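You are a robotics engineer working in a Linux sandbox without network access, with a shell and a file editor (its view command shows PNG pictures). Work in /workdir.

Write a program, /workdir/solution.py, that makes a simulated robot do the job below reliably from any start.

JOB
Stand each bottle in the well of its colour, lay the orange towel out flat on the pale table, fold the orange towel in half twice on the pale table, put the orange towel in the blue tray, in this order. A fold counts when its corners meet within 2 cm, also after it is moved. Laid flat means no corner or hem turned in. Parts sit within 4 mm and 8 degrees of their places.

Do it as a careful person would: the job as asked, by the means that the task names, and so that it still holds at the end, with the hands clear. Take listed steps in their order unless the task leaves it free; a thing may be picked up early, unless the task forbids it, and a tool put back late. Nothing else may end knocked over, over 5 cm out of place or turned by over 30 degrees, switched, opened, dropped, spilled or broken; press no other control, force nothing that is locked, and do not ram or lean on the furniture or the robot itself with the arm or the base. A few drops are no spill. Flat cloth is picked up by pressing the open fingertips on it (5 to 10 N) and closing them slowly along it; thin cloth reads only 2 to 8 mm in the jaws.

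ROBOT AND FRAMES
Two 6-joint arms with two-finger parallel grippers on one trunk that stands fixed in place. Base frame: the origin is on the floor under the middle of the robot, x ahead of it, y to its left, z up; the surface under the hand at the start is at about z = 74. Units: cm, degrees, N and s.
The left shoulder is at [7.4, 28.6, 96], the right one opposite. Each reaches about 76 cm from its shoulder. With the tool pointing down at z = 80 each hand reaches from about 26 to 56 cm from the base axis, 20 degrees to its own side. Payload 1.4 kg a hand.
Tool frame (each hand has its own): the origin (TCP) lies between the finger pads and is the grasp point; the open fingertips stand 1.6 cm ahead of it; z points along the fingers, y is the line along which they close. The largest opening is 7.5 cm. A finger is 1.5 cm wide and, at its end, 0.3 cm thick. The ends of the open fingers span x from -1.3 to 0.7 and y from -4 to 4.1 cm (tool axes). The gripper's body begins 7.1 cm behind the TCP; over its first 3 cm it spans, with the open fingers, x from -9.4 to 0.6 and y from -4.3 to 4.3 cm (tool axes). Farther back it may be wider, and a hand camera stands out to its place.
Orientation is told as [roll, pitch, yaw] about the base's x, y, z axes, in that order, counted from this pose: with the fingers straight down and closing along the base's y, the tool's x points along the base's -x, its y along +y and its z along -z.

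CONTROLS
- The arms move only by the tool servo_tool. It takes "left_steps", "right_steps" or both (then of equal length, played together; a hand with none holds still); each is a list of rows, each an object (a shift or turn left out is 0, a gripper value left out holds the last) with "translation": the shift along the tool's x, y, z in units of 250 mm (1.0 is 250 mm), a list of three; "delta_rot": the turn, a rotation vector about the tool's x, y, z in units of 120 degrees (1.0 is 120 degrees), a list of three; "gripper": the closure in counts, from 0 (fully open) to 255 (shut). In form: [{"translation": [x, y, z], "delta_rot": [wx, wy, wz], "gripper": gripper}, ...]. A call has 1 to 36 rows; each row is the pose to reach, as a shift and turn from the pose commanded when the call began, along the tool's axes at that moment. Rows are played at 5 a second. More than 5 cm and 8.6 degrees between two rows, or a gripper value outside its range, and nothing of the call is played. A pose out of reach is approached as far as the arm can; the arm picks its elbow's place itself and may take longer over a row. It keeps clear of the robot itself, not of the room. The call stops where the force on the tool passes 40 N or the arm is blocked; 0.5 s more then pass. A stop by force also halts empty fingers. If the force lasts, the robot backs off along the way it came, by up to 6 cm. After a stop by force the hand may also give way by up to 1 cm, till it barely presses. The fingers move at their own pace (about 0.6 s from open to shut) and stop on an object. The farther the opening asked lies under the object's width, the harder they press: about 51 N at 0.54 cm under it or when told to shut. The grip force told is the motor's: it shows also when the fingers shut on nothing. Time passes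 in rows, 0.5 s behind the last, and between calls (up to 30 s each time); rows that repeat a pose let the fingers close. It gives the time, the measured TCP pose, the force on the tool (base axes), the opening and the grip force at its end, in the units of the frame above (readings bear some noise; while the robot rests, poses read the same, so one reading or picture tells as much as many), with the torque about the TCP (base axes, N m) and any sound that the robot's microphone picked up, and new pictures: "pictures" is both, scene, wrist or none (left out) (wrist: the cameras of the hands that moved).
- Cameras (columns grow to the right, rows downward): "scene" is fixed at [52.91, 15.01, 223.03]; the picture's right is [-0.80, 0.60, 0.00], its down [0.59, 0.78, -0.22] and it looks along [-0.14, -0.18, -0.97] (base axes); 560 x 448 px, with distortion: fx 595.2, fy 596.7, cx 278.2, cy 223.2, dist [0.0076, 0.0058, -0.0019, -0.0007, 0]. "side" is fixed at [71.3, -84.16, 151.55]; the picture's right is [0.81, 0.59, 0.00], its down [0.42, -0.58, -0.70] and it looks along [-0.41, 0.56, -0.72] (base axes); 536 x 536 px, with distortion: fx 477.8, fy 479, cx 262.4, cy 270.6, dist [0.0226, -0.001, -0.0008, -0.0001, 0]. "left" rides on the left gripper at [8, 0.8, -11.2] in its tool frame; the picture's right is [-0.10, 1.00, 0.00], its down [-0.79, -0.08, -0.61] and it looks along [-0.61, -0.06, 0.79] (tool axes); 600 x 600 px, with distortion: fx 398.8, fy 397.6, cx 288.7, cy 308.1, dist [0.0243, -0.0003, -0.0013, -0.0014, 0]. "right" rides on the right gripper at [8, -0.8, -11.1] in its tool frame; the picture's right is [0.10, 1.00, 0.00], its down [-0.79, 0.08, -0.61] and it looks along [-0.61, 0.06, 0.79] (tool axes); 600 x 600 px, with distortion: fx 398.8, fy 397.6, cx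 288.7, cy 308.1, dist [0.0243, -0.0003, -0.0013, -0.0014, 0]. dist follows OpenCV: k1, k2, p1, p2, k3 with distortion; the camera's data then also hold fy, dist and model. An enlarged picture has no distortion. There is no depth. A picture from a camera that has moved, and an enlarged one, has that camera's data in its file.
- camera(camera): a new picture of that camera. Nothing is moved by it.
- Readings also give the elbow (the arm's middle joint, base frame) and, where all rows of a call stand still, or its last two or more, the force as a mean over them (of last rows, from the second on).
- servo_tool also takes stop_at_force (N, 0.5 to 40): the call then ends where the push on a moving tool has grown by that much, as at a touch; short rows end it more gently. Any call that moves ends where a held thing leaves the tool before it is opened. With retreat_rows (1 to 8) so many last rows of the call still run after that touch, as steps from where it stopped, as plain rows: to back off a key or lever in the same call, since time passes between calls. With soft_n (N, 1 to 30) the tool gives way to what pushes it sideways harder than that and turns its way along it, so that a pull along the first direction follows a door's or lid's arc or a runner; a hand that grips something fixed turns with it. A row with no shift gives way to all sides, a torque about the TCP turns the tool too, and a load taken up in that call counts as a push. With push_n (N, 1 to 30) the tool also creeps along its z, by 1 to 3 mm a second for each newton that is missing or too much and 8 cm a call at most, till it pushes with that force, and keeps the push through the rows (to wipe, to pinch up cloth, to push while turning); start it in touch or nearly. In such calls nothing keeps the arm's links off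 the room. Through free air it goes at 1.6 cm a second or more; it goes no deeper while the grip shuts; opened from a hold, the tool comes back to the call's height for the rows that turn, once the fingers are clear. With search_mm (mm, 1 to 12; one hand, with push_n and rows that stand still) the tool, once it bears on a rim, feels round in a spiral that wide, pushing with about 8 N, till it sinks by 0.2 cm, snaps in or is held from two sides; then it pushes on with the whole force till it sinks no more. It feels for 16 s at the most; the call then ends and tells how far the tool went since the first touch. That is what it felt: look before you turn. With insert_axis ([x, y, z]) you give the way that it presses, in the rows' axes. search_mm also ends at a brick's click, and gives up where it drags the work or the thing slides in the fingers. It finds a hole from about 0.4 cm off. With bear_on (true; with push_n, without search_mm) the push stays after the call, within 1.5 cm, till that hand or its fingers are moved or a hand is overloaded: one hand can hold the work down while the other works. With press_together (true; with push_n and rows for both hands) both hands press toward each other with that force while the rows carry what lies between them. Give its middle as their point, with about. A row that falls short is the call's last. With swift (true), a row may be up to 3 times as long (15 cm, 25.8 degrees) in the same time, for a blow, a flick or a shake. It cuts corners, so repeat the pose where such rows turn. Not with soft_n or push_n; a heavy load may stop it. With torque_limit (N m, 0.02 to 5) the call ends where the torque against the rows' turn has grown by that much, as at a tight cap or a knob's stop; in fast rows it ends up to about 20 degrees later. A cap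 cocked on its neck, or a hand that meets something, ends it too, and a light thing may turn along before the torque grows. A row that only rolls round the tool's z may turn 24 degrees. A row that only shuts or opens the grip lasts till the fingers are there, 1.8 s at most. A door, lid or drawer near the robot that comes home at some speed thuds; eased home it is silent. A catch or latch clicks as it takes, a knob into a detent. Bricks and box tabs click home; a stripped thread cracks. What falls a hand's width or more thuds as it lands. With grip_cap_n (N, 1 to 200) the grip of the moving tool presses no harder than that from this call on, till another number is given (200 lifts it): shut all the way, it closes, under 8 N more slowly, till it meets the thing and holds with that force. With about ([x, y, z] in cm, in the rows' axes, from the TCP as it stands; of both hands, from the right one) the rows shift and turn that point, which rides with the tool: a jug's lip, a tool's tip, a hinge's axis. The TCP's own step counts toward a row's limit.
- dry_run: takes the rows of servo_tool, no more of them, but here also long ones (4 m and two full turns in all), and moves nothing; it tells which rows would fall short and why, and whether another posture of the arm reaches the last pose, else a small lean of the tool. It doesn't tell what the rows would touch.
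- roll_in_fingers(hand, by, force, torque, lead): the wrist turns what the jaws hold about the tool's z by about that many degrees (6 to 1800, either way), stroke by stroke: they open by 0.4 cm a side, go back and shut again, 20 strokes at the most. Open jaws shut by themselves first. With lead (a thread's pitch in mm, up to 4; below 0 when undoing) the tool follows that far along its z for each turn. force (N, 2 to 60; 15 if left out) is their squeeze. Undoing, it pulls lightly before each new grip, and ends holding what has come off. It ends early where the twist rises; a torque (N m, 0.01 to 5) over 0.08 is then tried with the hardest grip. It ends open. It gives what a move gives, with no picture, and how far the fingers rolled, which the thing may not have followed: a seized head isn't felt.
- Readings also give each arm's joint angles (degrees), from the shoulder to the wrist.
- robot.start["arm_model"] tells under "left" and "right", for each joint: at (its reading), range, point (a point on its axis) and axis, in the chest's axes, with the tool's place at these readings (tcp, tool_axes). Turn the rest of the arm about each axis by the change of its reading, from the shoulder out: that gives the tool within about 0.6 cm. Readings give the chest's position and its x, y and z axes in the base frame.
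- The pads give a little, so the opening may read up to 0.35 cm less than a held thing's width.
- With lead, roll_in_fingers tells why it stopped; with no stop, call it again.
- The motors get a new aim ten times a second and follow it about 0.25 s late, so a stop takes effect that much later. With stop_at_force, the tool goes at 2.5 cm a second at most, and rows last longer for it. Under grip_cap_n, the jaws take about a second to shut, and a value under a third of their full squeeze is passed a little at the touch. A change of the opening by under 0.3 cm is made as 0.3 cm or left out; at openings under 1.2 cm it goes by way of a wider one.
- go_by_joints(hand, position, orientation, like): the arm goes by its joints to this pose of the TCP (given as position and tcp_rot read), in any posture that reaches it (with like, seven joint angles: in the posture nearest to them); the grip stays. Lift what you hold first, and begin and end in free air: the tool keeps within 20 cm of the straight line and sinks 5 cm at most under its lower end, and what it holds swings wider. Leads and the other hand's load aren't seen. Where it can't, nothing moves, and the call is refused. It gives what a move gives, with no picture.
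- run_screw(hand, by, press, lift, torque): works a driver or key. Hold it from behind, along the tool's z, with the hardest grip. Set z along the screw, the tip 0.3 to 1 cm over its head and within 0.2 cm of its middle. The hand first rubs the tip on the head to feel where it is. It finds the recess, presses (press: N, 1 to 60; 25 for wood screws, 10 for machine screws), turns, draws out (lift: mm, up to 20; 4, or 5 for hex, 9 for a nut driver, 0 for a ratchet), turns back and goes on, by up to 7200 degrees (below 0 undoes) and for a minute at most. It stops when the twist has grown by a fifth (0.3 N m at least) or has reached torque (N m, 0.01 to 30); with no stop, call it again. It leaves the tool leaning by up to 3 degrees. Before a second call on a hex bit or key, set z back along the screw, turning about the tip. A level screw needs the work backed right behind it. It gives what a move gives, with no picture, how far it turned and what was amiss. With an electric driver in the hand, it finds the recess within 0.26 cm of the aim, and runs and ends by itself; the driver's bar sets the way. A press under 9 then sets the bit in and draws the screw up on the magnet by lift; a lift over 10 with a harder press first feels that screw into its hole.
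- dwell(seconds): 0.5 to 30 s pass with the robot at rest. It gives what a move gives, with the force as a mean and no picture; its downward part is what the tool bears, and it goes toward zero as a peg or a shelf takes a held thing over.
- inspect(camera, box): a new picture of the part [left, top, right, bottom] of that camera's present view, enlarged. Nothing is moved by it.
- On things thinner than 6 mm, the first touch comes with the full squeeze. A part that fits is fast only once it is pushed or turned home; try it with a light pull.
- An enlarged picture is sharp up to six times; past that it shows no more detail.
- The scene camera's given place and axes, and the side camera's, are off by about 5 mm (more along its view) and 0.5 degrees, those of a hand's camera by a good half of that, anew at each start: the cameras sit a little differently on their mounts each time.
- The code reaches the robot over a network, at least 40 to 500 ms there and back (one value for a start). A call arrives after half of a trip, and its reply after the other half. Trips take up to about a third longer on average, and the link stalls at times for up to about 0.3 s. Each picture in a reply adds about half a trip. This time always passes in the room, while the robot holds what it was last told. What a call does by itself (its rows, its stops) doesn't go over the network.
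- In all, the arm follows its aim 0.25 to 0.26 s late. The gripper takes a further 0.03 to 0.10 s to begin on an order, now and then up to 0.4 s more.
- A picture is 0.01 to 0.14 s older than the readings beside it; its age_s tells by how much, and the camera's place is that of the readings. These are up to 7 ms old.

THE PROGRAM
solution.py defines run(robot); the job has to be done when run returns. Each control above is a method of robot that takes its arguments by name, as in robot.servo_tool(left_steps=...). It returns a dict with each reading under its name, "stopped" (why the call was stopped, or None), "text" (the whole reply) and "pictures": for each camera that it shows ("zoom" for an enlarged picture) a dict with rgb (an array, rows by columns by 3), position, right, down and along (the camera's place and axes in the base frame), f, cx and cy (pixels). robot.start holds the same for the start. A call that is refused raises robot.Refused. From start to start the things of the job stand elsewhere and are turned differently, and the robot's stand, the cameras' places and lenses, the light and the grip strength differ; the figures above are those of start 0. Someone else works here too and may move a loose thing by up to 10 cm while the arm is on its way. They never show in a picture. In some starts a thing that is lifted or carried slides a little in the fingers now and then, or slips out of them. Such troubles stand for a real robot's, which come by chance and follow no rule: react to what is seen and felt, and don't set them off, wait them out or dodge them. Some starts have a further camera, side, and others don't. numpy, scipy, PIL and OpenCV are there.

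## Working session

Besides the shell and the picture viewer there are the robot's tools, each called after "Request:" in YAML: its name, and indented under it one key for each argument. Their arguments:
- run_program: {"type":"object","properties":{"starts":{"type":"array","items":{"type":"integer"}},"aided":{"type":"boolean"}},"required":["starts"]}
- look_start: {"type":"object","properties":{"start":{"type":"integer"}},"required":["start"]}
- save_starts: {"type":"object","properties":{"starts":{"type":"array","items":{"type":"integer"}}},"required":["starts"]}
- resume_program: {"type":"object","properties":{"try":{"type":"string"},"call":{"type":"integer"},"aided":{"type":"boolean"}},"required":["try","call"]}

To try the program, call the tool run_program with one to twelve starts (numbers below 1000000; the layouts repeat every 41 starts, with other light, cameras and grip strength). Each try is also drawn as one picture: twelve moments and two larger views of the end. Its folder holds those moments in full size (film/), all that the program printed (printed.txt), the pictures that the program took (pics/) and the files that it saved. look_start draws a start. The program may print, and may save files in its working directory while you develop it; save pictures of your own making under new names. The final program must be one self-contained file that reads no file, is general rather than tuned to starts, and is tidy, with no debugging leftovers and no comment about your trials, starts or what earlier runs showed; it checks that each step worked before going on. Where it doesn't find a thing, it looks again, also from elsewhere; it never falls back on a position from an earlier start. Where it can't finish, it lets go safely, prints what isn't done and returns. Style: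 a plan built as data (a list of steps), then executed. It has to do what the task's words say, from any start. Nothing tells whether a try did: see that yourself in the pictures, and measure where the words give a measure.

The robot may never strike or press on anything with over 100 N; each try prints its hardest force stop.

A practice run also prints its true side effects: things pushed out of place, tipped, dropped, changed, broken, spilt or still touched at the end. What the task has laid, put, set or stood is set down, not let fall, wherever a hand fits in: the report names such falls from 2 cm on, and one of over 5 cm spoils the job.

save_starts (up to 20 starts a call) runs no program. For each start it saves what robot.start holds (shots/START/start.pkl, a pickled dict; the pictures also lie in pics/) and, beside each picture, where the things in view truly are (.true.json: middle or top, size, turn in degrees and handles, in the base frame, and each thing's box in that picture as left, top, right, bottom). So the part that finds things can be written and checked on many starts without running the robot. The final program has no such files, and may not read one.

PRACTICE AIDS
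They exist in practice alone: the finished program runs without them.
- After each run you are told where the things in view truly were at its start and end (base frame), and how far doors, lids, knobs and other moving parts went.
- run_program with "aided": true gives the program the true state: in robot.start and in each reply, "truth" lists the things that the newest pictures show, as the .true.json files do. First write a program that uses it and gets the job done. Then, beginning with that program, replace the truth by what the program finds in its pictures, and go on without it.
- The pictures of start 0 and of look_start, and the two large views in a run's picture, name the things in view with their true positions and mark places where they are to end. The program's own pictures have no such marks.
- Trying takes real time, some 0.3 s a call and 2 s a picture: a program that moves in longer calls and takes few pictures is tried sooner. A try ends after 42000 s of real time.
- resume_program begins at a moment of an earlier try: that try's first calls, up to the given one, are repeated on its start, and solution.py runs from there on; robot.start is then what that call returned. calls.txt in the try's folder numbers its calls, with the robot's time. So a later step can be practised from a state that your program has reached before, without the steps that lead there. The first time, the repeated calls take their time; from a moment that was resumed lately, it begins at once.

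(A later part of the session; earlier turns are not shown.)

```bash
cd /workdir && sed -n 150,521p src/p1_base.py
```

```text
    end = elbow + link(FOREARM, q[..., 1] + q[..., 2] - FOREARM_BEND)
    wrist = end - link(WRIST_LINK, pitch)
    R = (turn_by(q[..., :1] * UP) @ turn_by(np.multiply.outer(pitch, [0, 1, 0]))
         @ turn_by(q[..., 4:5] * [1, 0, 0]) @ turn_by(q[..., 5:] * UP) @ FINGERS_DOWN)
    return elbow, end, wrist + link(6.3, pitch + 90), Pose(wrist - R @ WRIST, R)


def forward(hand, q):
    return skeleton(hand, np.asarray(q, float))[3]


def inverse(hand, pose):
    """Joint angles for a pose; one that is too far away gives a straight elbow."""
    w = pose.p + pose.R @ WRIST - shoulder(hand)
    swing = bearing(w)
    M = turn_by(-swing[..., None] * UP) @ pose.R @ FINGERS_DOWN
    pitch = np.arctan2(M[..., 0, 2], M[..., 2, 2])
    tilt = -np.arcsin(np.clip(M[..., 1, 2], -1, 1))
    roll = np.arctan2(M[..., 1, 0], M[..., 1, 1])
    r = norm(w[..., :2]) + WRIST_LINK * np.sin(pitch) - 2
    z = w[..., 2] + WRIST_LINK * np.cos(pitch)
    cosine = (r * r + z * z - UPPER_ARM ** 2 - FOREARM ** 2) / (2 * UPPER_ARM * FOREARM)
    bend = np.arccos(np.clip(cosine, -1, 1))
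    lift = np.arctan2(r, z) - np.arctan2(FOREARM * np.sin(bend), UPPER_ARM + FOREARM * np.cos(bend))
    bend = bend + np.radians(FOREARM_BEND)
    return np.degrees(np.stack(
        [np.radians(swing), lift, bend, np.pi + pitch - lift - bend, tilt, roll], -1))


def joint_slack(q):
    """Degrees left before the first joint comes to its end; below 0 is out of reach."""
    return np.minimum(np.minimum(q - JOINT_RANGE[:, 0], JOINT_RANGE[:, 1] - q).min(-1),
                      WRIST_OVER_ELBOW + q[..., 2] - q[..., 3])


def joint_errors(q, errors):
    """True minus read joint angles: six zero offsets, and the sag of four joints."""
    lift, fore, pitch, tilt = np.radians(
        [q[..., 1], q[..., 1] + q[..., 2] - FOREARM_BEND, q[..., 1:4].sum(-1) - 180, q[..., 4]])
    lever = np.sin(fore) - 0.35 * np.sin(pitch)
    load = np.stack([0 * lift, (np.sin(lift) + lever) / 2, lever, -np.sin(pitch),
                     -np.sin(tilt) * np.cos(pitch), 0 * lift], -1)
    return errors[:6] + load * np.r_[0, errors[6:10], 0]


# Six joint offsets, four sags, and the shift and turn of the hand camera on its mount.
USUAL_ERRORS = np.r_[np.zeros(6), 0, 0.45, 0.55, 0.13, np.zeros(6)]
ERROR_SPREAD = np.r_[1.2, 0.7, 0.9, 2, 2, 2, [0.25] * 4, [0.22] * 3, [0.25] * 3]


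class Arm:
    """One arm: converts between true poses and those that its motors read and are told."""

    def __init__(self, hand, reading):
        self.hand = hand
        self.errors, self.joints = USUAL_ERRORS, None
        self.take(reading)
        self.told = self.read
        view = View.of(reading["pictures"][hand])
        self.mount = Pose(local(self.read, view.pose.p), self.read.R.T @ view.pose.R)
        self.camera = View(view.rgb, view.K, self.mount)

    def take(self, reading):
        self.read = Pose(np.array(reading[self.hand + "_position"], float),
                         turn("xyz", reading[self.hand + "_tcp_rot"]) @ FINGERS_DOWN)
        self.joints = reading.get(self.hand + "_joint angles", self.joints)
        self.opening = reading[self.hand + "_grip_width"]
        self.force = np.array(reading[self.hand + "_force"], float)

    def truly(self, pose, errors=None):
        q = inverse(self.hand, pose)
        return forward(self.hand, q + joint_errors(q, self.errors if errors is None else errors))

    def joints_for(self, pose):
        q = inverse(self.hand, pose)
        return q - joint_errors(q, self.errors)

    def slack(self, pose):
        return joint_slack(self.joints_for(pose))

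    def command(self, pose):
        """The pose to tell the motors so that the tool truly comes to this one, or nearest."""
        q = self.joints_for(pose)
        bend = max(0, SAFE_ELBOW - q[2], (q[3] - q[2] - WRIST_OVER_ELBOW) / 1.5)
        q[1:4] += [-bend / 2, bend, -bend / 2]
        return forward(self.hand, np.clip(q, *(JOINT_RANGE + [0.3, -0.3]).T))

    def camera_pose(self, read, errors):
        tool = self.truly(read, errors)
        return Pose(tool.p + tool.R @ (self.mount.p + errors[10:13]),
                    tool.R @ turn_by(errors[13:16]) @ self.mount.R)

    @property
    def pose(self):
        return self.truly(self.read)

    @property
    def aim(self):
        return self.truly(self.told)

    @property
    def tip(self):
        return placed(self.pose, FINGERTIP)

    def between(self, a, b, fractions):
        """Poses on the way from a to b: straight where the joints allow it."""
        t = np.asarray(fractions)[:, None]
        line = a.p + t * (b.p - a.p)
        straight = Pose(line, a.R @ turn_by(t * turn_vector(a.R.T @ b.R)))
        qa, qb = inverse(self.hand, a), inverse(self.hand, b)
        swung = forward(self.hand, qa + t * (qb - qa))
        least = min(0.2, joint_slack(qa), joint_slack(qb)) - 0.1
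        for way in (straight, Pose(line, swung.R)):
            if joint_slack(inverse(self.hand, way)).min() >= least:
                return way
        return swung


# ---------------------------------------------------------------- pictures

class Grid:
    """A level raster: its rows run along x and its columns along y."""

    def __init__(self, low, high, step):
        self.low, self.step = np.array(low[:2], float), step
        self.shape = tuple(np.ceil((np.array(high[:2]) - self.low) / step).astype(int))

    @classmethod
    def around(cls, centre, radius, step):
        return cls(np.asarray(centre) - radius, np.asarray(centre) + radius, step)

    def point(self, cells, z=TABLE_Z):
        return at_height(self.low + self.step * np.asarray(cells, float), z)

    def points(self, z=TABLE_Z):
        return self.point(np.moveaxis(np.indices(self.shape), 0, -1), z)

    def corners(self, z=TABLE_Z):
        return self.point(np.array([[0, 0], [0, 1], [1, 1], [1, 0]]) * self.shape, z)

    def pixel(self, points):
        return ((np.asarray(points)[..., :2] - self.low) / self.step)[..., ::-1]


class View:
    """A picture freed of distortion, with the pose of its camera."""

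    def __init__(self, rgb, K, pose):
        self.rgb, self.K, self.pose = rgb, K, pose
        self.balance = np.ones(3)

    @classmethod
    def of(cls, picture):
        K = np.array([[picture["f"], 0, picture["cx"]],
                      [0, picture.get("fy", picture["f"]), picture["cy"]], [0, 0, 1]], float)
        rgb = np.ascontiguousarray(picture["rgb"], np.uint8)
        if picture.get("dist") is not None:
            rgb = cv2.undistort(rgb, K, np.array(picture["dist"], float))
        axes = np.array([picture[k] for k in ("right", "down", "along")], float).T
        return cls(rgb, K, Pose(np.array(picture["position"], float), axes))

    def pixel(self, points):
        seen = local(self.pose, np.asarray(points, float)) @ self.K.T
        return seen[..., :2] / np.maximum(seen[..., 2:], 1e-3)

    def ray(self, pixels):
        return at_height(pixels, 1) @ np.linalg.inv(self.K).T @ self.pose.R.T

    def point(self, pixels, z):
        ray = self.ray(pixels)
        return self.pose.p + ray * (z - self.pose.p[2]) / np.minimum(ray[..., 2:], -1e-3)

    def table_points(self):
        return self.point(np.indices(self.rgb.shape[1::-1]).T, TABLE_Z)

    def shows(self, points, border=0):
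        px = self.pixel(points)
        return np.all((px >= border) & (px < np.array(self.rgb.shape[1::-1]) - 1 - border), -1)

    def from_above(self, image, grid, z=TABLE_Z):
        """The image, as it falls on a grid at height z."""
        H = self.K @ self.pose.R.T @ np.c_[[0, grid.step, 0], [grid.step, 0, 0],
                                           grid.point([0, 0], z) - self.pose.p]
        flat = cv2.warpPerspective(image, H, grid.shape[::-1],
                                   flags=cv2.INTER_LINEAR | cv2.WARP_INVERSE_MAP)
        rows, columns = np.ogrid[:grid.shape[0], :grid.shape[1]]
        flat[H[2, 0] * columns + H[2, 1] * rows + H[2, 2] < 1] = 0
        return flat


def sample(image, pixels):
    pixels = np.asarray(pixels, np.float32)
    flat = pixels.reshape(-1, pixels.shape[-2] if pixels.ndim > 1 else 1, 2)
    values = cv2.remap(np.asarray(image, np.float32), flat, None, cv2.INTER_LINEAR)
    return values.reshape(pixels.shape[:-1] + image.shape[2:])


def blurred(image, sigma):
    return cv2.GaussianBlur(np.asarray(image, np.float32), (0, 0), sigma)


def morph(mask, operation, radius):
    disc = cv2.getStructuringElement(cv2.MORPH_ELLIPSE, (2 * radius + 1,) * 2)
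    return cv2.morphologyEx(mask.astype(np.uint8), operation, disc) > 0


def hull_mask(shape, pixels):
    mask = np.zeros(shape[:2], np.uint8)
    corners = np.round(np.clip(pixels, -9000, 9000)).astype(np.int32).reshape(-1, 2)
    return cv2.fillConvexPoly(mask, cv2.convexHull(corners), 1) > 0


def patches(mask, least=1):
    """The connected parts of a mask with at least so many pixels, the largest first."""
    count, labels, stats, _ = cv2.connectedComponentsWithStats(mask.astype(np.uint8))
    areas = stats[:, cv2.CC_STAT_AREA]
    return [labels == k for k in 1 + np.argsort(-areas[1:count])[:12] if areas[k] >= least]


# ---------------------------------------------------------------- the robot

OUT_OF_REACH = "out of reach"


class Rig:
    """The robot's controls in terms of true poses and calibrated views."""

    def __init__(self, robot):
        self.robot = robot
        self.arms = {hand: Arm(hand, robot.start) for hand in HANDS}
        self.scene = View.of(robot.start["pictures"]["scene"])
        self.balance = {camera: np.ones(3) for camera in ("scene", *HANDS)}
        # How often in a row the robot has declined a pose that the arm model allows.
        self.declined = 0

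    def call(self, control, **arguments):
        try:
            reply = getattr(self.robot, control)(**arguments)
        except self.robot.Refused as refusal:
            raise Trouble(f"{control} was refused: {refusal}") from None
        for arm in self.arms.values():
            if arm.hand + "_position" in reply:
                arm.take(reply)
        return reply

    def look(self, points):
        """An enlarged scene picture that takes in these points."""
        px = self.scene.pixel(points)
        size = np.array(self.scene.rgb.shape[1::-1])
        span = size * np.clip((np.ptp(px, axis=0) / size).max(), 1 / 6, 1)
        corner = np.clip((px.min(0) + px.max(0) - span) / 2, 0, size - span)
        if span[0] > 0.9 * size[0]:
            picture = self.call("camera", camera="scene")["pictures"]["scene"]
        else:
            box = [int(v) for v in (*corner, *(corner + span))]
            picture = self.call("inspect", camera="scene", box=box)["pictures"]["zoom"]
        view = View.of(picture)
        view.pose, view.balance = self.scene.pose, self.balance["scene"]
        dbg_view(self, view, "scene")  #dbg
        return view

    def look_around(self, centre, radius):
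        return self.look(centre + circle(radius))

    def hand_view(self, hand):
        view = View.of(self.call("camera", camera=hand)["pictures"][hand])
        arm = self.arms[hand]
        view.pose, view.balance = arm.camera_pose(arm.read, arm.errors), self.balance[hand]
        dbg_view(self, view, hand)  #dbg
        return view

    def commands(self, ways, speed):
        """For each hand, the poses to tell it row by row so that it passes its waypoints."""
        rows = {hand: [] for hand in ways}
        now = {hand: self.arms[hand].told for hand in ways}

        def told(hand, goal, count):
            arm = self.arms[hand]
            return arm.between(now[hand], arm.command(goal), np.linspace(0, 1, count + 1))

        def excess(leg):
            angles = norm(turn_vector(leg.R[:-1].transpose(0, 2, 1) @ leg.R[1:]))
            return max(norm(np.diff(leg.p, axis=0)).max() / min(speed / 5, 4.8), angles.max() / 8.3)

        for goals in zip(*ways.values()):
            count = 12
            for attempt in range(6):
                legs = [told(hand, goal, count) for hand, goal in zip(ways, goals)]
                worst = max(map(excess, legs))
                if attempt and worst <= 1:
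                    break
                count = max(1, int(np.ceil(count * worst)))
            for hand, leg in zip(ways, legs):
                rows[hand] += [Pose(p, R) for p, R in zip(leg.p[1:], leg.R[1:])]
                now[hand] = rows[hand][-1]
        return rows

    def steps(self, hand, poses, openings=None):
        origin = self.arms[hand].told
        steps = [{"translation": (local(origin, pose.p) / 25).tolist(),
                  "delta_rot": (turn_vector(origin.R.T @ pose.R) / 120).tolist()} for pose in poses]
        for step, opening in zip(steps, [] if openings is None else openings):
            step["gripper"] = int(round(255 * np.clip(1 - opening / FULL_OPENING, 0, 1)))
        return steps

    def move(self, ways, speed=23.0, opening=None, rest=0, loaded=False, **options):
        """Lead hands through their waypoints together; gives the reason if that was cut short.

        opening is one width for all rows, or a list of widths for the first rows.
        loaded tells that the hands press or pull, and so may rest away from their aim.
        """
        rows = self.commands(ways, speed)
        count = max(len(next(iter(rows.values()))), np.size(opening)) + rest
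        rows = {hand: poses + poses[-1:] * (count - len(poses)) for hand, poses in rows.items()}
        if opening is not None:
            opening = np.pad(np.atleast_1d(opening), (0, count), "edge")
        for first in range(0, count, 36):
            part = slice(first, first + 36)
            widths = None if opening is None else opening[part]
            steps = {hand + "_steps": self.steps(hand, rows[hand][part], widths) for hand in rows}
            reply = self.call("servo_tool", **steps, **options)
            stopped = OUT_OF_REACH if OUT_OF_REACH in reply["text"] else reply["stopped"]
            for hand in rows:
                arm, goal = self.arms[hand], rows[hand][part][-1]
                if norm(arm.read.p - goal.p) > 1.5 and not (stopped or loaded or options):
                    self.call("dwell", seconds=0.8)
                dbg_move(self, hand, goal, reply, options)  #dbg
                missed = (norm(arm.read.p - goal.p) > 0.45
                          or norm(turn_vector(goal.R.T @ arm.read.R)) > 1.5)
                unturned = norm(turn_vector(goal.R.T @ arm.told.R)) < 1
                if stopped or "push_n" in options or missed and not loaded:
                    arm.told = Pose(arm.read.p, goal.R if options and unturned else arm.read.R)
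                else:
                    arm.told = goal
            if stopped:
                return stopped
        return None

    def travel(self, ways, **options):
        """A move that has to run to its end."""
        stopped = self.move(ways, **options)
        if stopped:
            raise Trouble(stopped)

    def go(self, hand, *poses, **options):
        self.travel({hand: poses}, **options)

    def settle(self, hand, goal, tolerance):
        """Make up for what friction and sag leave between a hand and its goal, short of a touch."""
        arm = self.arms[hand]
        for _ in range(4):
            miss, twist = goal.p - arm.pose.p, turn_vector(goal.R @ arm.pose.R.T)
            there = norm(miss * [1, 1, 0.5]) < tolerance and norm(twist) < 12 * tolerance
            if there or miss[2] < -0.25 and arm.force[2] > 5:
                break
            self.go(hand, Pose(arm.aim.p + 0.8 * miss, turn_by(0.6 * twist) @ arm.aim.R))

    def set_jaws(self, hands, opening, **options):
        return self.move({hand: [self.arms[hand].aim] for hand in hands}, opening=opening,
                         **options)

    def bend_elbow(self, hand):
        """Bring back an elbow that has snapped through, and the hand with it, up and inward."""
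        arm = self.arms[hand]
        goal = arm.read.p + 9 * UP + 7 * unit((shoulder(hand) - arm.read.p) * [1, 1, 0])
        angles = Rotation.from_matrix(arm.read.R @ FINGERS_DOWN).as_euler("xyz", degrees=True)
        with contextlib.suppress(Trouble):
            self.call("go_by_joints", hand=hand, position=goal.tolist(), orientation=angles.tolist(),
                      like=[*arm.joints[:3], 60, *arm.joints[4:]])
        arm.told = arm.read
```

```bash
cd /workdir && cat dev/u1.py && python3 dev/u1.py 078 079 080 081 2>&1 | cut -c1-220
```

```text
#!/usr/bin/env python3
# u1.py RUNNO...: one line per put attempt
import sys,os,glob,re,pickle,numpy as np
np.set_printoptions(precision=1,suppress=True,linewidth=220,floatmode='fixed',sign=' ')
def truths(d):
    out=[]
    with open(d+'/views.pkl','rb') as f:
        while True:
            try: v=pickle.load(f)
            except EOFError: break
            t=v['truth'].get('orange towel')
            if t and v['name']=='scene': out.append((v['n'],t))
    return out
def state(t,order=None):
    c,q=np.array(t['own_corners']),np.array(t['corners']);D=np.linalg.norm((c[:,None]-c)[...,:2],axis=-1)
    if np.sort(D[0])[1]>7 or np.sort(D[0])[2]<18: return 'mess',order
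    ends=[np.argsort(D[0])[:2],np.argsort(D[0])[2:]];mid=q.mean(0)[:2];y=(c[ends[0]].mean(0)-c[ends[1]].mean(0))[:2];y/=np.linalg.norm(y);x=np.array([y[1],-y[0]])
    if (c.mean(0)[:2]-mid)@x<0: ends=ends[::-1];x,y=-x,-y
    if order is None: order=[e[np.argsort(c[e,2])] for e in ends]
    Q=np.c_[(q[:,:2]-mid)@x,(q[:,:2]-mid)@y];out=''
    k=[np.argmax(Q@[a,b]) for a,b in((1,1),(-1,1),(1,-1),(-1,-1))]
    y=(q[k[1]]-q[k[3]])[:2];y/=np.linalg.norm(y);x=np.array([y[1],-y[0]])
    for name,e,s,kk,ks in zip('LR',order,(1,-1),(k[0],k[2]),(k[1],k[3])):
        P=np.vstack([c[e],q[kk]]);R=np.c_[(P-P[0])[:,:2]@x,s*(P-P[0])[:,:2]@y];g=np.linalg.norm(R[:,None]-R,axis=-1).max()
        out+='%s%s%s %.1f '%(name,R[1],R[2],g)
    return out,order
for d in sorted(sum((glob.glob(f'/workdir/runs/{r}*') for r in sys.argv[1:]),[])):
    L=open(d+'/log.txt').read().split('\n');T=truths(d)
    num=lambda l:int(l[1:l.index(' ')])
    var=[re.search(r"'aside': ([\d.]+)",l).group(1) for l in L if 'VARIANT' in l and 'aside' in l]
    steps=[i for i,l in enumerate(L) if 'STEP' in l]+[len(L)-1]
    for a,b in zip(steps,steps[1:]):
        if 'put the towel in' not in L[a]: continue
        seg=L[a:b];n0=num(L[a]);n1=max(num(l) for l in seg if l.startswith('['))
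        lean=[re.findall(r'array\(\[ *([-\d.]+)',l) for l in seg if 'take corners' in l]
        dr=[l for l in seg if 'dragged' in l]
        if not dr: continue
        jaws=dr[0][dr[0].rindex('['):];drag=re.findall(r'array\(\[ *([-\d.]+)',dr[0])
        t0=[t for n,t in T if n<=n0][-1];t1=[t for n,t in T if n<=n1][-1]
        s0,o=state(t0);s1,_=state(t1,o)
        print(os.path.basename(d)[0:3]+'/'+d.split('start')[1],var,n0,np.array(t0['centre'])[:2],'lean',*lean[0],'drag',*drag,'jaw',jaws,'MISS' if any('TROUBLE' in l for l in seg) else '')
        print('       ',s0,'->',s1)
Traceback (most recent call last):
  File "/workdir/dev/u1.py", line 41, in <module>
    print(os.path.basename(d)[0:3]+'/'+d.split('start')[1],var,n0,np.array(t0['centre'])[:2],'lean',*lean[0],'drag',*drag,'jaw',jaws,'MISS' if any('TROUBLE' in l for l in seg) else '')
                                                                                                     ~~~~^^^
IndexError: list index out of range
```

```bash
cd /workdir && sed -n 1,149p src/p1_base.py && grep -n "def tray_walls" -A12 src/*.py | head -30
```

```text
"""Stand five bottles in their wells, then flatten, fold and put away a towel.

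All lengths are in cm and all angles in degrees, in the robot's base frame.
The arms are first calibrated against the scene camera, using the grain of the table.
run() then builds the plan as a list of steps and carries it out, checking each step.
"""
import contextlib
import itertools
from collections import Counter, namedtuple
from functools import partial
from operator import itemgetter

import cv2
import numpy as np
from scipy.ndimage import gaussian_filter1d, minimum_filter1d
from scipy.optimize import least_squares, linear_sum_assignment
from scipy.spatial.transform import Rotation

TABLE_Z = 74.0
UP = np.array([0.0, 0.0, 1.0])
HANDS = {"left": 1, "right": -1}
FINGERS_DOWN = np.diag([-1.0, 1.0, -1.0])
FULL_OPENING = 7.5
FINGERTIP = np.array([-0.1, 0.0, 1.6])
WRIST = np.array([-4.4, 0.0, -16.63])
UPPER_ARM, FOREARM, FOREARM_BEND, WRIST_LINK = 26.4, 25.224, 13.76, 7.4
JOINT_RANGE = np.array([[-140, 140], [-88, 118], [20, 175], [-88, 88], [-88, 88], [-118, 118]])
# The wrist follows only while it is bent by no more than this beyond the elbow.
WRIST_OVER_ELBOW = 39.0
# An elbow that is straighter than this may snap through under a load.
SAFE_ELBOW = 29.0
TRAVEL_Z = 88.0

Pose = namedtuple("Pose", "p R")


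class Trouble(Exception):
    """An attempt did not go as planned."""


# ---------------------------------------------------------------- geometry

def turn(axes, degrees):
    return Rotation.from_euler(axes, degrees, degrees=True).as_matrix()


def turn_by(vector):
    turns = Rotation.from_rotvec(np.reshape(vector, (-1, 3)), degrees=True)
    return turns.as_matrix().reshape(*np.shape(vector), 3)


def turn_vector(matrix):
    return Rotation.from_matrix(matrix).as_rotvec(degrees=True)


def norm(v):
    return np.linalg.norm(v, axis=-1)


def unit(v):
    return np.asarray(v, float) / np.maximum(norm(v), 1e-9)[..., None]


def heading(degrees):
    a = np.radians(degrees)
    return np.stack([np.cos(a), np.sin(a), 0 * a], -1)


def bearing(v):
    return np.degrees(np.arctan2(v[..., 1], v[..., 0]))


def wrapped(degrees):
    return (degrees + 180) % 360 - 180


def at_height(p, z):
    p = np.asarray(p, float)
    return np.stack([p[..., 0], p[..., 1], 0 * p[..., 0] + z], -1)


def attitude(yaw, lean=0.0, side=0.0):
    """Axes of a tool turned by yaw, whose fingers lean toward yaw and to the left of that."""
    yaw, lean, side = np.broadcast_arrays(yaw, lean, side)
    return (turn_by(yaw[..., None] * UP) @ turn_by(np.stack([side, -lean, 0 * yaw], -1))
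            @ FINGERS_DOWN)


def yaw_of(R):
    M = R @ FINGERS_DOWN
    return np.degrees(np.arctan2(M[..., 1, 0] - M[..., 0, 1], M[..., 0, 0] + M[..., 1, 1]))


def combinations(*values):
    return np.array(list(itertools.product(*values)), float).T


def tip_pose(tip, R):
    return Pose(np.asarray(tip, float) - R @ FINGERTIP, R)


def frame(origin, facing):
    return Pose(np.asarray(origin, float), turn("z", facing))


def shifted(pose, by):
    return Pose(pose.p + by, pose.R)


def placed(pose, points):
    return pose.p + np.asarray(points, float) @ pose.R.T


def chosen(poses, index):
    return Pose(poses.p[index], poses.R[index])


def stacked(poses):
    return Pose(*map(np.array, zip(*poses)))


def local(pose, points):
    return (points - pose.p) @ pose.R


def circle(radius, z=0.0, count=24):
    return radius * heading(np.arange(count) * 360 / count) + z * UP


def rectangle(length, width):
    return np.array([[1, 1, 0], [-1, 1, 0], [-1, -1, 0], [1, -1, 0]]) * [length / 2, width / 2, 0]


# ---------------------------------------------------------------- arm model

def shoulder(hand):
    return np.array([6.0, 30.0 * HANDS[hand], 96.0])


def skeleton(hand, q):
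    """The elbow, the forearm's end, the wrist's motor and the tool's pose at joint angles q."""
    pitch = q[..., 1] + q[..., 2] + q[..., 3] - 180
    out = heading(q[..., 0])

    def link(length, degrees):
        a = np.radians(degrees)[..., None]
        return length * (np.sin(a) * out + np.cos(a) * UP)

    elbow = shoulder(hand) + 2 * out + link(UPPER_ARM, q[..., 1])
src/p4_see.py:276:def tray_walls(tray):
src/p4_see.py-277-    length, width, height = TRAY_SIZE
src/p4_see.py-278-    return [slab(shifted(tray, tray.R @ [x * length / 2, y * width / 2, 0]),
src/p4_see.py-279-                 np.array([abs(y) * length, abs(x) * width, height]) + 0.2)
src/p4_see.py-280-            for x, y in ((1, 0), (-1, 0), (0, 1), (0, -1))]
src/p4_see.py-281-
src/p4_see.py-282-
src/p4_see.py-283-class Room:
src/p4_see.py-284-    """What is known of the things of the job."""
src/p4_see.py-285-
src/p4_see.py-286-    def __init__(self):
src/p4_see.py-287-        self.wall = self.board = self.tray = self.tray_home = self.holder = self.held = None
src/p4_see.py-288-        self.bottles, self.tries, self.calibrated = {}, Counter(), False
```

```bash
cd /workdir && ls runs | awk -F_ '{print $1}' | uniq -c | tail -8; python3 dev/u1.py 079 080 081 2>&1 | cut -c1-220
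```

```text
      1 074
     12 075
     12 076
     12 077
     12 078
     12 079
     12 080
     12 081
Traceback (most recent call last):
  File "/workdir/dev/u1.py", line 41, in <module>
    print(os.path.basename(d)[0:3]+'/'+d.split('start')[1],var,n0,np.array(t0['centre'])[:2],'lean',*lean[0],'drag',*drag,'jaw',jaws,'MISS' if any('TROUBLE' in l for l in seg) else '')
                                                                                                     ~~~~^^^
IndexError: list index out of range
```

```bash
cd /workdir && python3 dev/u1.py 080 081 2>&1 | cut -c1-220
```

```text
080/1 ['0'] 369 [ 50.0 -13.0] lean 0.22 0.1 drag 0.52 -0.02 jaw [-0.02, -0.03, -0.74])] MISS
        L[ 0.2 -0.4][ 0.0  0.0] 0.4 R[ 0.0 -0.5][ 0.0  0.0] 0.5  -> L[ 0.3 -0.1][ 0.3 -0.1] 0.3 R[-0.4 -0.0][ 0.0  0.0] 0.4 
080/10 ['1.8'] 296 [ 50.5 -10.3] lean 0.35 0.13 drag 1.36 0.41 jaw [ 0.41, -0.08, -0.83])] 
        L[ 0.7 -0.4][ 0.7 -0.4] 0.8 R[-0.3 -0.4][ 0.0  0.0] 0.4  -> L[ 1.3  2.1][ 1.3  2.1] 2.5 R[-0.5 -0.0][ 0.0  0.0] 0.5 
080/11 ['0'] 239 [ 49.8 -13.0] lean 0.21 0.1 drag 0.69 0.13 jaw [ 0.13, -0.2 , -0.93])] MISS
        L[ 0.1 -0.1][ 0.0  0.0] 0.1 R[-0.7  0.4][ 0.0  0.0] 0.8  -> L[ 0.2  0.0][ 0.2  0.0] 0.2 R[-0.8  0.2][ 0.0  0.0] 0.8 
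080/13 ['0'] 332 [ 50.7 -12.0] lean 0.2 0.09 drag 0.54 0.12 jaw [ 0.12, -0.27, -1.5 ])] 
        L[ 0.1 -1.1][ 0.0  0.0] 1.1 R[-0.6  0.6][ 0.9 -0.3] 1.7  -> L[ 0.9  0.2][ 0.9  0.2] 0.9 R[-0.7  0.2][ 0.5 -0.3] 1.3 
080/4 ['3.2'] 296 [ 50.2 -13.0] lean 0.37 0.13 drag 1.27 -0.09 jaw [-0.09,  0.04, -1.07])] MISS
        L[ 0.2 -1.0][ 0.0  0.0] 1.0 R[-1.2  0.2][ 0.0  0.0] 1.2  -> L[ 0.1 -0.1][ 0.1 -0.1] 0.1 R[-1.5  0.7][ 0.0  0.0] 1.6 
080/5 ['1.8'] 350 [ 49.1 -13.7] lean 0.29 0.1 drag 0.92 -0.13 jaw [-0.13,  0.12, -2.07])] 
        L[ 0.0 -0.7][ 0.0  0.0] 0.7 R[-0.8 -0.3][ 0.7 -0.5] 1.5  -> L[ 1.4  0.7][ 1.4  0.7] 1.6 R[-0.5  0.2][ 0.7 -0.2] 1.3 
080/7 ['3.2'] 288 [49.1 -3.5] lean 0.29 0.13 drag 1.35 0.76 jaw [ 0.76,  0.44, -1.33])] 
        L[ 0.1  0.1][ 0.1  0.1] 0.1 R[ 0.0  0.1][ 0.0  0.1] 0.1  -> L[ 0.2  2.6][ 0.2  2.6] 2.6 R[-0.4  0.1][ 0.0  0.0] 0.4 
081/0 [] 341 [ 49.9 -10.6] lean 0.3 0.03 drag 0.87 -0.09 jaw [0.85, 1.29] MISS
        L[ 0.3 -1.1][ 0.0  0.0] 1.1 R[-0.7  0.7][-0.7  0.7] 1.0  -> L[ 0.7 -1.2][ 0.0  0.0] 1.4 R[ 1.2  0.3][ 1.2  0.3] 1.2 
081/0 [] 359 [ 50.2 -10.9] lean 0.28 0.02 drag 1.05 -0.02 jaw [0.89, 1.52] MISS
        L[ 0.7 -1.2][ 0.0  0.0] 1.4 R[ 1.2  0.3][ 1.2  0.3] 1.2  -> L[ 0.8 -1.0][ 0.8 -1.0] 1.3 R[ 0.3  0.6][ 0.3  0.6] 0.7 
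081/15 [] 359 [50.0 -5.1] lean 0.1 0.12 drag -0.34 0.09 jaw [1.29, 0.89] MISS
        L[ 0.2 -0.7][ 0.0  0.0] 0.7 R[-0.6  0.7][-0.6  0.7] 0.9  -> L[ 1.5 -0.5][ 1.5 -0.5] 1.6 R[ 0.3  0.1][ 0.3  0.1] 0.3 
081/15 [] 377 [50.1 -5.0] lean 0.08 0.1 drag -0.39 0.15 jaw [1.22, 1.18] 
        L[ 1.5 -0.5][ 1.5 -0.5] 1.6 R[ 0.3  0.1][ 0.3  0.1] 0.3  -> L[ 0.7 -0.3][ 0.7 -0.3] 0.8 R[ 0.5 -0.5][ 0.6 -0.2] 0.7 
081/16 [] 316 [51.3 -6.8] lean 0.2 0.1 drag 0.31 -0.27 jaw [1.27, 1.2] 
        L[ 0.4 -0.4][ 0.1  0.2] 0.7 R[ 0.0  0.1][ 0.0  0.1] 0.1  -> L[ 0.9 -0.3][ 0.9 -0.3] 0.9 R[ 0.4  0.8][ 0.4  0.8] 0.9 
081/17 [] 466 [49.2 -6.4] lean 0.19 0.12 drag 0.52 0.03 jaw [1.46, 1.13] 
        L[ 0.7 -0.6][ 0.7 -0.6] 0.9 R[-0.4 -0.1][ 0.0  0.0] 0.4  -> L[ 3.8  1.0][ 3.8  1.0] 4.0 R[ 0.6  0.7][ 0.6  0.7] 0.9 
081/18 [] 539 [ 49.7 -17.8] lean 0.38 0.11 drag 2.05 -0.24 jaw [0.99, 0.9] MISS
        L[ 0.2 -0.8][ 1.1 -0.6] 1.2 R[ 0.0  0.1][ 0.0  0.1] 0.1  -> L[ 1.3 -0.2][ 1.9  0.1] 1.9 R[ 1.0  1.3][ 1.8  0.6] 1.9 
081/18 [] 557 [ 49.8 -17.9] lean 0.28 0.06 drag 1.45 -0.42 jaw [0.99, 1.11] 
        L[ 1.3 -0.2][ 1.9  0.1] 1.9 R[ 1.0  1.3][ 1.8  0.6] 1.9  -> L[ 1.5 -0.2][ 2.4 -0.0] 2.4 R[ 1.5  1.6][ 2.4  1.1] 2.6 
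081/19 [] 318 [49.0 -4.1] lean 0.19 0.11 drag 0.65 0.83 jaw [1.42, 1.33] 
        L[ 0.4 -0.8][ 0.0  0.0] 0.9 R[ 0.3 -0.7][ 0.0  0.0] 0.8  -> L[ 2.1  0.6][ 2.1  0.6] 2.2 R[ 0.2 -0.2][ 0.2 -0.2] 0.3 
081/21 [] 440 [51.2 -7.7] lean 0.2 0.02 drag 0.43 -0.27 jaw [0.86, 1.38] MISS
        L[ 0.3 -1.0][ 0.0  0.0] 1.0 R[-0.6  0.8][-0.6  0.8] 1.0  -> L[ 1.0 -1.1][ 0.0  0.0] 1.5 R[ 0.0  0.7][ 0.0  0.7] 0.7 
081/21 [] 457 [51.3 -8.0] lean 0.16 0. drag 0.55 -0.44 jaw [0.88, 1.3] MISS
        L[-1.0  1.1][-1.0  1.1] 1.5 R[ 0.0  0.7][ 0.0  0.7] 0.7  -> L[-0.7  0.8][ 0.0  0.0] 1.1 R[-0.2  0.4][-0.2  0.4] 0.4 
081/21 [] 647 [51.7 -9.0] lean 0.19 0.01 drag 0.51 -0.26 jaw [1.04, 1.4] 
        L[ 0.9 -1.1][ 1.2 -1.1] 1.6 R[-0.5  0.5][ 0.0  0.0] 0.7  -> L[ 1.7 -0.5][ 1.8  0.1] 1.8 R[-0.5  0.5][-0.2  0.6] 0.7 
081/22 [] 689 [51.0 -4.5] lean 0.11 0.1 drag 0.02 0.41 jaw [1.18, 1.55] 
        L[-0.2  0.0][ 0.0  0.0] 0.2 R[-0.5 -0.3][ 0.0  0.0] 0.6  -> L[ 0.3  0.1][ 0.3  0.1] 0.3 R[-0.8  0.2][ 0.0  0.0] 0.9 
081/8 [] 308 [ 51.5 -19.3] lean 0.41 0.11 drag 1.36 -0.07 jaw [1.29, 1.09] 
        L[ 0.8 -0.7][ 0.8 -0.7] 1.1 R[-0.2  0.7][-0.2  0.7] 0.7  -> L[ 1.6 -1.2][ 2.1 -1.2] 2.4 R[ 1.0  1.4][ 1.0  1.4] 1.7 
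081/8 [] 512 [ 50.9 -15.8] lean 0.31 0.19 drag 0.92 0.6 jaw [1.29, 1.34] 
        L[ 0.7 -0.5][ 0.9 -0.4] 0.9 R[-0.2 -0.0][ 0.1  0.2] 0.4  -> L[ 0.8 -0.4][ 1.1 -0.6] 1.2 R[-0.5 -0.2][ 0.0  0.0] 0.5 
```

```bash
cd /workdir && cat dev/mkres.py src/res.py | cut -c1-400; ls -lt runs | head -20; ls runs/081_start19; grep -n "^LAYER\|^TRAY_SIZE\|^OWN_BODY" -A1 src/p*.py; cat dev/fake.py | head -80
```

```text
import sys,pickle,base64
b=base64.b64encode(open(f'/workdir/runs/{sys.argv[1]}/cal.pkl','rb').read()).decode()
open('/workdir/src/res.py','w').write(f'''
import base64
def resumed_rig(robot):
    cal=pickle.loads(base64.b64decode({b!r}))
    start=dict(robot.dwell(seconds=0.5));start['pictures']={{}}
    for c in ('left','right','scene'):
        o=robot.camera(camera=c);start['pictures'][c]=o['pictures'][c];_take_truth(o)
    class Proxy:
        def __getattr__(self,k): return start if k=='start' else getattr(robot,k)
    rig=Rig(Proxy());_S['n']=4
    for h,a in rig.arms.items(): a.errors=cal['errors'][h]
    rig.scene.pose=Pose(*cal['scene']);rig.balance=cal['balance'];save_cal(rig)
    return rig
''')

import base64
def resumed_rig(robot):
    cal=pickle.loads(base64.b64decode('gASVJQMAAAAAAAB9lCiMBmVycm9yc5R9lCiMBGxlZnSUjBZudW1weS5fY29yZS5tdWx0aWFycmF5lIwMX3JlY29uc3RydWN0lJOUjAVudW1weZSMB25kYXJyYXmUk5RLAIWUQwFilIeUUpQoSwFLEIWUaAeMBWR0eXBllJOUjAJmOJSJiIeUUpQoSwOMATyUTk5OSv////9K/////0sAdJRiiUOAkeDdQ3CT7j+NBK1uqT3eP/DsZW9/N8o/6w5wYxtMAEB1O1Q121NgP3jMzGRg9uc/kyqC727shb/pI5OLJAPfP0pP/0jUzuU/OrZhNvC1wD9xKcVYkT/Bv6LEpaoCb64/piQp0kGhuj+3U
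    start=dict(robot.dwell(seconds=0.5));start['pictures']={}
    for c in ('left','right','scene'):
        o=robot.camera(camera=c);start['pictures'][c]=o['pictures'][c];_take_truth(o)
    class Proxy:
        def __getattr__(self,k): return start if k=='start' else getattr(robot,k)
    rig=Rig(Proxy());_S['n']=4
    for h,a in rig.arms.items(): a.errors=cal['errors'][h]
    rig.scene.pose=Pose(*cal['scene']);rig.balance=cal['balance'];save_cal(rig)
    return rig
total 1376
drwxr-xr-x 4 agent agent 4096 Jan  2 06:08 081_start22
drwxr-xr-x 4 agent agent 4096 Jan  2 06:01 081_start14
drwxr-xr-x 4 agent agent 4096 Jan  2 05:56 081_start23
drwxr-xr-x 4 agent agent 4096 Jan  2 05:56 081_start17
drwxr-xr-x 4 agent agent 4096 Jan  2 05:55 081_start0
drwxr-xr-x 4 agent agent 4096 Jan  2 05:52 081_start21
drwxr-xr-x 4 agent agent 4096 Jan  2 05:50 081_start8
drwxr-xr-x 4 agent agent 4096 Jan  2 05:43 081_start18
drwxr-xr-x 4 agent agent 4096 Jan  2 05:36 081_start15
drwxr-xr-x 4 agent agent 4096 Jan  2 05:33 081_start16
drwxr-xr-x 4 agent agent 4096 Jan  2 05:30 081_start20
drwxr-xr-x 4 agent agent 4096 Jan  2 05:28 081_start19
drwxr-xr-x 4 agent agent 4096 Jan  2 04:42 080_start7
drwxr-xr-x 4 agent agent 4096 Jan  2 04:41 080_start3
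drwxr-xr-x 4 agent agent 4096 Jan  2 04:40 080_start12
drwxr-xr-x 4 agent agent 4096 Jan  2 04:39 080_start6
drwxr-xr-x 4 agent agent 4096 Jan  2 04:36 080_start2
drwxr-xr-x 4 agent agent 4096 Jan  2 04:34 080_start1
drwxr-xr-x 4 agent agent 4096 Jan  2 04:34 080_start5
cal.pkl
calls.txt
d204_low.jpg
d206_low.jpg
film
film.png
log.txt
pics
printed.txt
solution.py
views.pkl
src/p2_reach.py:17:OWN_BODY = [Box(frame([0, 0, 82.5], 0), np.array([16.7, 60, 3.7]), 0),
src/p2_reach.py-18-            Box(frame([-6, 0, 125], 0), np.array([4, 3, 40]), 2),
# offline stand-in for the robot: ideal servo, no physics
from sol import *
import sol,pickle
from common import load
class Fake:
    class Refused(Exception): pass
    def __init__(s,start): s.start=load(start);s.r={k:v for k,v in s.start.items() if k!='pictures'};s.t=0;s.hold=0.5
    def dwell(s,seconds): s.t+=seconds;return dict(s.r,stopped=None,text="",time=s.t)
    def servo_tool(s,**k):
        for h in HANDS:
            st=k.get(h+'_steps')
            if not st: continue
            assert len(st)<=36
            p=np.array(s.r[h+'_position'],float);R=turn('xyz',s.r[h+'_tcp_rot'])@FINGERS_DOWN;lp,lR=p,R
            for row in st:
                q,Q=p+R@np.array(row['translation'])*25,R@turn_by(np.array(row['delta_rot'])*120)
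                assert norm(q-lp)<5 and norm(turn_vector(lR.T@Q))<8.6,(norm(q-lp),norm(turn_vector(lR.T@Q)))
                j=inverse(h,Pose(q,Q));sl=np.minimum(j-JOINT_RANGE[:,0],JOINT_RANGE[:,1]-j).min();cl=clearance(h,Pose(q,Q),[],4.)
                if sl<-.5 or cl<-.2: print('  !!',h,q,j,'slack %.1f clear %.1f'%(sl,cl))
                lp,lR=q,Q
                if 'gripper' in row: s.r[h+'_grip_width']=max(s.hold,7.5*(1-row['gripper']/255))
            s.r[h+'_position']=lp;s.r[h+'_tcp_rot']=Rotation.from_matrix(lR@FINGERS_DOWN).as_euler('xyz',degrees=True);n=len(st)
        s.t+=n/5+.5
        return dict(s.r,stopped=None,text='',time=s.t)
```

```bash
cd /workdir && cat src/p2_reach.py
```

```text
# ---------------------------------------------------------------- reaching past things

# berth is the further room that a hand's bulk leaves, as its shape is known less well than the fingers'.
Box = namedtuple("Box", "pose half rounding berth", defaults=[0.0])


def ball(centre, radius):
    return Box(Pose(centre, np.eye(3)), np.zeros(3), radius)


def box_distance(box, points):
    over = np.abs(local(box.pose, points)) - box.half
    return norm(np.maximum(over, 0)) + np.minimum(over.max(-1), 0) - box.rounding


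# The plate that bears the arms, the mast between them, and the unseen corner behind the left one.
OWN_BODY = [Box(frame([0, 0, 82.5], 0), np.array([16.7, 60, 3.7]), 0),
            Box(frame([-6, 0, 125], 0), np.array([4, 3, 40]), 2),
            Box(frame([-20, 46, 120], 0), np.array([20, 6, 30]), 0)]
ARM_RADIUS = 4.6
# Distance from the fingertip, and the finger's breadth and thickness there.
FINGER_SHAPE = [(0.15, 1.5, 0.3), (1, 1.9, 0.45), (2, 2.4, 0.7), (3, 3.5, 1), (4, 4.8, 1.4),
                (5.5, 7, 2.2)]
# Balls (x, y, z, radius) for the gripper's body, its motor, the wrist and the camera.
HAND_BULK = ([(x, y, -7.4, 1.5) for x in (-0.8, -4.4, -8) for y in (-3.1, 0, 3.1)]
             + [(-4.4, 0, -11.5, 3.3), (*WRIST, 3.5), (4, 0, -11.5, 1.5), (8.9, 0, -12.3, 2.3)])
# A few large balls for the room that the hands leave each other.
HAND_ROOM = [(0, 0, -1, 3.5), (-4.8, 0, -7.5, 8.3), (*WRIST, 4), (8.9, 0, -12.3, 4.2)]


def hand_balls(opening=None):
    """Balls that stand for a hand; without an opening, for shut fingers and only coarsely."""
    if opening is None:
        return [(0, 0, 0.6, 1), (-1, 0, -3, 2.2)] + HAND_BULK
    return [(0.7 - thick / 2 - share * (broad - thick), side * (opening + thick) / 2,
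             FINGERTIP[2] - back, thick / 2) for back, broad, thick in FINGER_SHAPE
            for share in (0, 0.5, 1) for side in (-1, 1)] + HAND_BULK


def arm_balls(hand, poses, balls):
    """Centres and radii of a hand's balls in these poses, and of seven more for the forearm."""
    balls = np.array(balls, float)
    elbow, end, motor, _ = skeleton(hand, inverse(hand, poses))
    centres = poses.p[..., None, :] + balls[:, :3] @ np.swapaxes(poses.R, -1, -2)
    return (np.concatenate([centres, motor[..., None, :], np.linspace(end, elbow, 6, axis=-2)], -2),
            np.r_[balls[:, 3], [3.8] * 7])


def clearance(hand, poses, obstacles, opening=None, other=None):
    """For each pose, the least gap to the table, the obstacles, the robot and the other hand."""
    centres, radii = arm_balls(hand, poses, hand_balls(opening))
    bulk = np.arange(len(radii), 0, -1) <= 7 + len(HAND_BULK)
    gaps = [box_distance(box, centres) - radii - box.berth * bulk for box in OWN_BODY + obstacles]
    gaps.append((centres[..., 2] - TABLE_Z - radii)[..., bulk])
    near = centres[..., :-7, :] - shoulder(hand)
    for link in (centres[..., -1:, :] - shoulder(hand), -10 * UP):
        share = np.clip((near * link).sum(-1) / (link * link).sum(-1), 0, 1)
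        gaps.append(norm(near - share[..., None] * link) - ARM_RADIUS - radii[:-7])
    if other is not None:
        centres, radii = arm_balls(hand, poses, HAND_ROOM)
        others, sizes = arm_balls(opposite(hand), other, HAND_ROOM)
        gaps.append((norm(centres[..., None, :] - others) - sizes).min(-1) - radii)
    return np.min([gap.min(-1) for gap in gaps], axis=0)


def opposite(hand):
    return "right" if hand == "left" else "left"


def tightness(gap):
    return np.where(gap > 0.15, 5 * np.clip(1 - gap / 2.5, 0, 1) ** 2, np.inf)


def awkwardness(rig, hand, poses, obstacles, opening=None, other=None):
    """A cost for each pose that rises near obstacles and the joints' ends, to infinity."""
    slack = rig.arms[hand].slack(poses) - 2 * rig.declined
    if rig.declined:
        obstacles = obstacles + [OWN_BODY[0]._replace(rounding=1.5 + 0.7 * rig.declined)]
    cost = np.where(slack > 1.5, 4 * np.clip(1 - slack / 14, 0, 1) ** 2, np.inf)
    fit = np.isfinite(cost)
    if fit.any():
        cost[fit] += tightness(clearance(hand, chosen(poses, fit), obstacles, opening, other))
    return cost


def swing(hand, a, b, count):
    """Waypoints from pose a to pose b, with all joints turning evenly."""
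    return [forward(hand, q)
            for q in np.linspace(inverse(hand, a), inverse(hand, b), count + 1)[1:]]


def route(rig, hand, goal, obstacles):
    """Six waypoints that take a raised hand to a raised goal, clear of the obstacles."""
    arm = rig.arms[hand]
    straight = arm.between(arm.aim, goal, np.arange(1, 7) / 6)
    ends = inverse(hand, stacked([arm.aim, goal]))
    ways = [swing(hand, arm.aim, goal, 6), [chosen(straight, k) for k in range(6)]]
    for facing in (-20 * HANDS[hand], ends[:, 0].mean()):
        ahead = forward(hand, [facing, 12, 96, 62, 0, ends[:, 5].mean()])
        ways.append(swing(hand, arm.aim, ahead, 3) + swing(hand, ahead, goal, 3))

    def risk(way):
        poses = stacked([pose for a, b in zip([arm.aim] + way, way) for pose in swing(hand, a, b, 2)])
        room = np.minimum(clearance(hand, poses, obstacles, arm.opening),
                          3 + poses.p[:, 2] - min(arm.aim.p[2], goal.p[2], TRAVEL_Z + 3))
        return round(np.sum(np.maximum(1.5 - room, 0) ** 3))

    return min(ways, key=risk)


def approach(rig, goals, obstacles, **options):
    """Take raised hands to raised goals: together, or else one after the other, or else back again."""
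    def ways(hands):
        return {hand: route(rig, hand, goals[hand], obstacles) for hand in hands}

    def astray(hand):
        return norm(rig.arms[hand].pose.p - goals[hand].p) > 2

    starts = {hand: rig.arms[hand].aim for hand in goals}
    stopped = rig.move(ways(goals), **options)
    if stopped == OUT_OF_REACH:
        for hand in (*goals, *goals):
            stopped = rig.move(ways([hand]), **options)
    for hand in filter(astray, goals):
        stopped = stopped or rig.move({hand: [goals[hand]]}, **options)
    if stopped or any(map(astray, goals)):
        for hand, start in starts.items():
            rig.move({hand: route(rig, hand, start, obstacles)})
        raise Trouble(stopped or "the arms are in each other's way")


def descend(rig, hand, goal, tolerance):
    """Ease a hand straight down to its goal."""
    above = rig.arms[hand].pose.p[2] - goal.p[2]
    if above > 2:
        rig.go(hand, *(shifted(goal, z * UP) for z in (0.6 * above, 1.2, 0)))
    rig.settle(hand, goal, tolerance)


def raise_hands(rig, obstacles, hands=tuple(HANDS)):
    """Draw low hands up to the height at which they pass over everything."""
    ways = {}
    for hand in hands:
        arm = rig.arms[hand]
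        if arm.joints[3] < FOREARM_BEND:
            rig.bend_elbow(hand)
        rise = TRAVEL_Z - placed(arm.aim, FINGERTIP)[2]
        if rise > 1:
            shift = at_height(combinations((-6, -3, 0, 3, 6), (-6, -3, 0, 3, 6)).T, rise)
            turns = np.tile(arm.aim.R, (len(shift), 1, 1))
            cost = norm(shift[:, :2]) + sum(np.minimum(awkwardness(
                rig, hand, Pose(arm.aim.p + share * shift, turns), obstacles, arm.opening), 30)
                for share in (0.3, 0.6, 1))
            ways[hand] = [shifted(arm.aim, shift[cost.argmin()])]
    if ways and rig.move(ways):
        for hand, way in ways.items():
            rig.move({hand: way})


# Joint angles that hold an arm over the robot's own plate, or folded back behind it.
RESTING = {
    "left": [(-60, -3, 103, 70, 0, 0), (-85, -3, 103, 70, 0, 0), (-6, -55, 135, -60, 0, 0)],
    "right": [(-50, -3, 103, 70, 0, 0), (-90, -3, 103, 70, 0, 0), (-115, -3, 103, 70, 0, 0)],
}


def make_way(rig, hand, obstacles):
    """Rest a raised hand on its own side, unless it is there already."""
    if HANDS[hand] * rig.arms[hand].pose.p[1] < 25:
        rest = max(RESTING[hand], key=lambda q: -abs(q[0] - 40 * HANDS[hand]))
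        approach(rig, {hand: forward(hand, rest)}, obstacles)


def hidden_by(hand, pose, eye, points):
    """Which points an arm in this pose hides from the eye."""
    centres, radii = arm_balls(hand, pose, hand_balls())
    centres = np.vstack([centres, np.linspace(centres[-1], shoulder(hand), 6)]) - eye
    widths = np.arcsin(np.minimum((np.r_[radii, [ARM_RADIUS] * 6] + 1.5) / norm(centres), 1))
    return (unit(points - eye) @ unit(centres).T > np.cos(widths)).any(-1)


def behind_arms(rig, points):
    return np.any([hidden_by(hand, arm.pose, rig.scene.pose.p, points)
                   for hand, arm in rig.arms.items()], axis=0)


def clear_view(rig, points, obstacles, hands=tuple(HANDS)):
    """Rest those arms that hide any of these points from the scene camera; they must be raised."""
    ways = {}
    for hand in hands:
        now = inverse(hand, rig.arms[hand].aim)
        best = min([now] + RESTING[hand], key=lambda q: 1e-4 * np.abs(now - q).max()
                   + hidden_by(hand, forward(hand, q), rig.scene.pose.p, points).mean())
        if best is not now:
            ways[hand] = route(rig, hand, forward(hand, best), obstacles)
    if ways:
        rig.travel(ways)
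```

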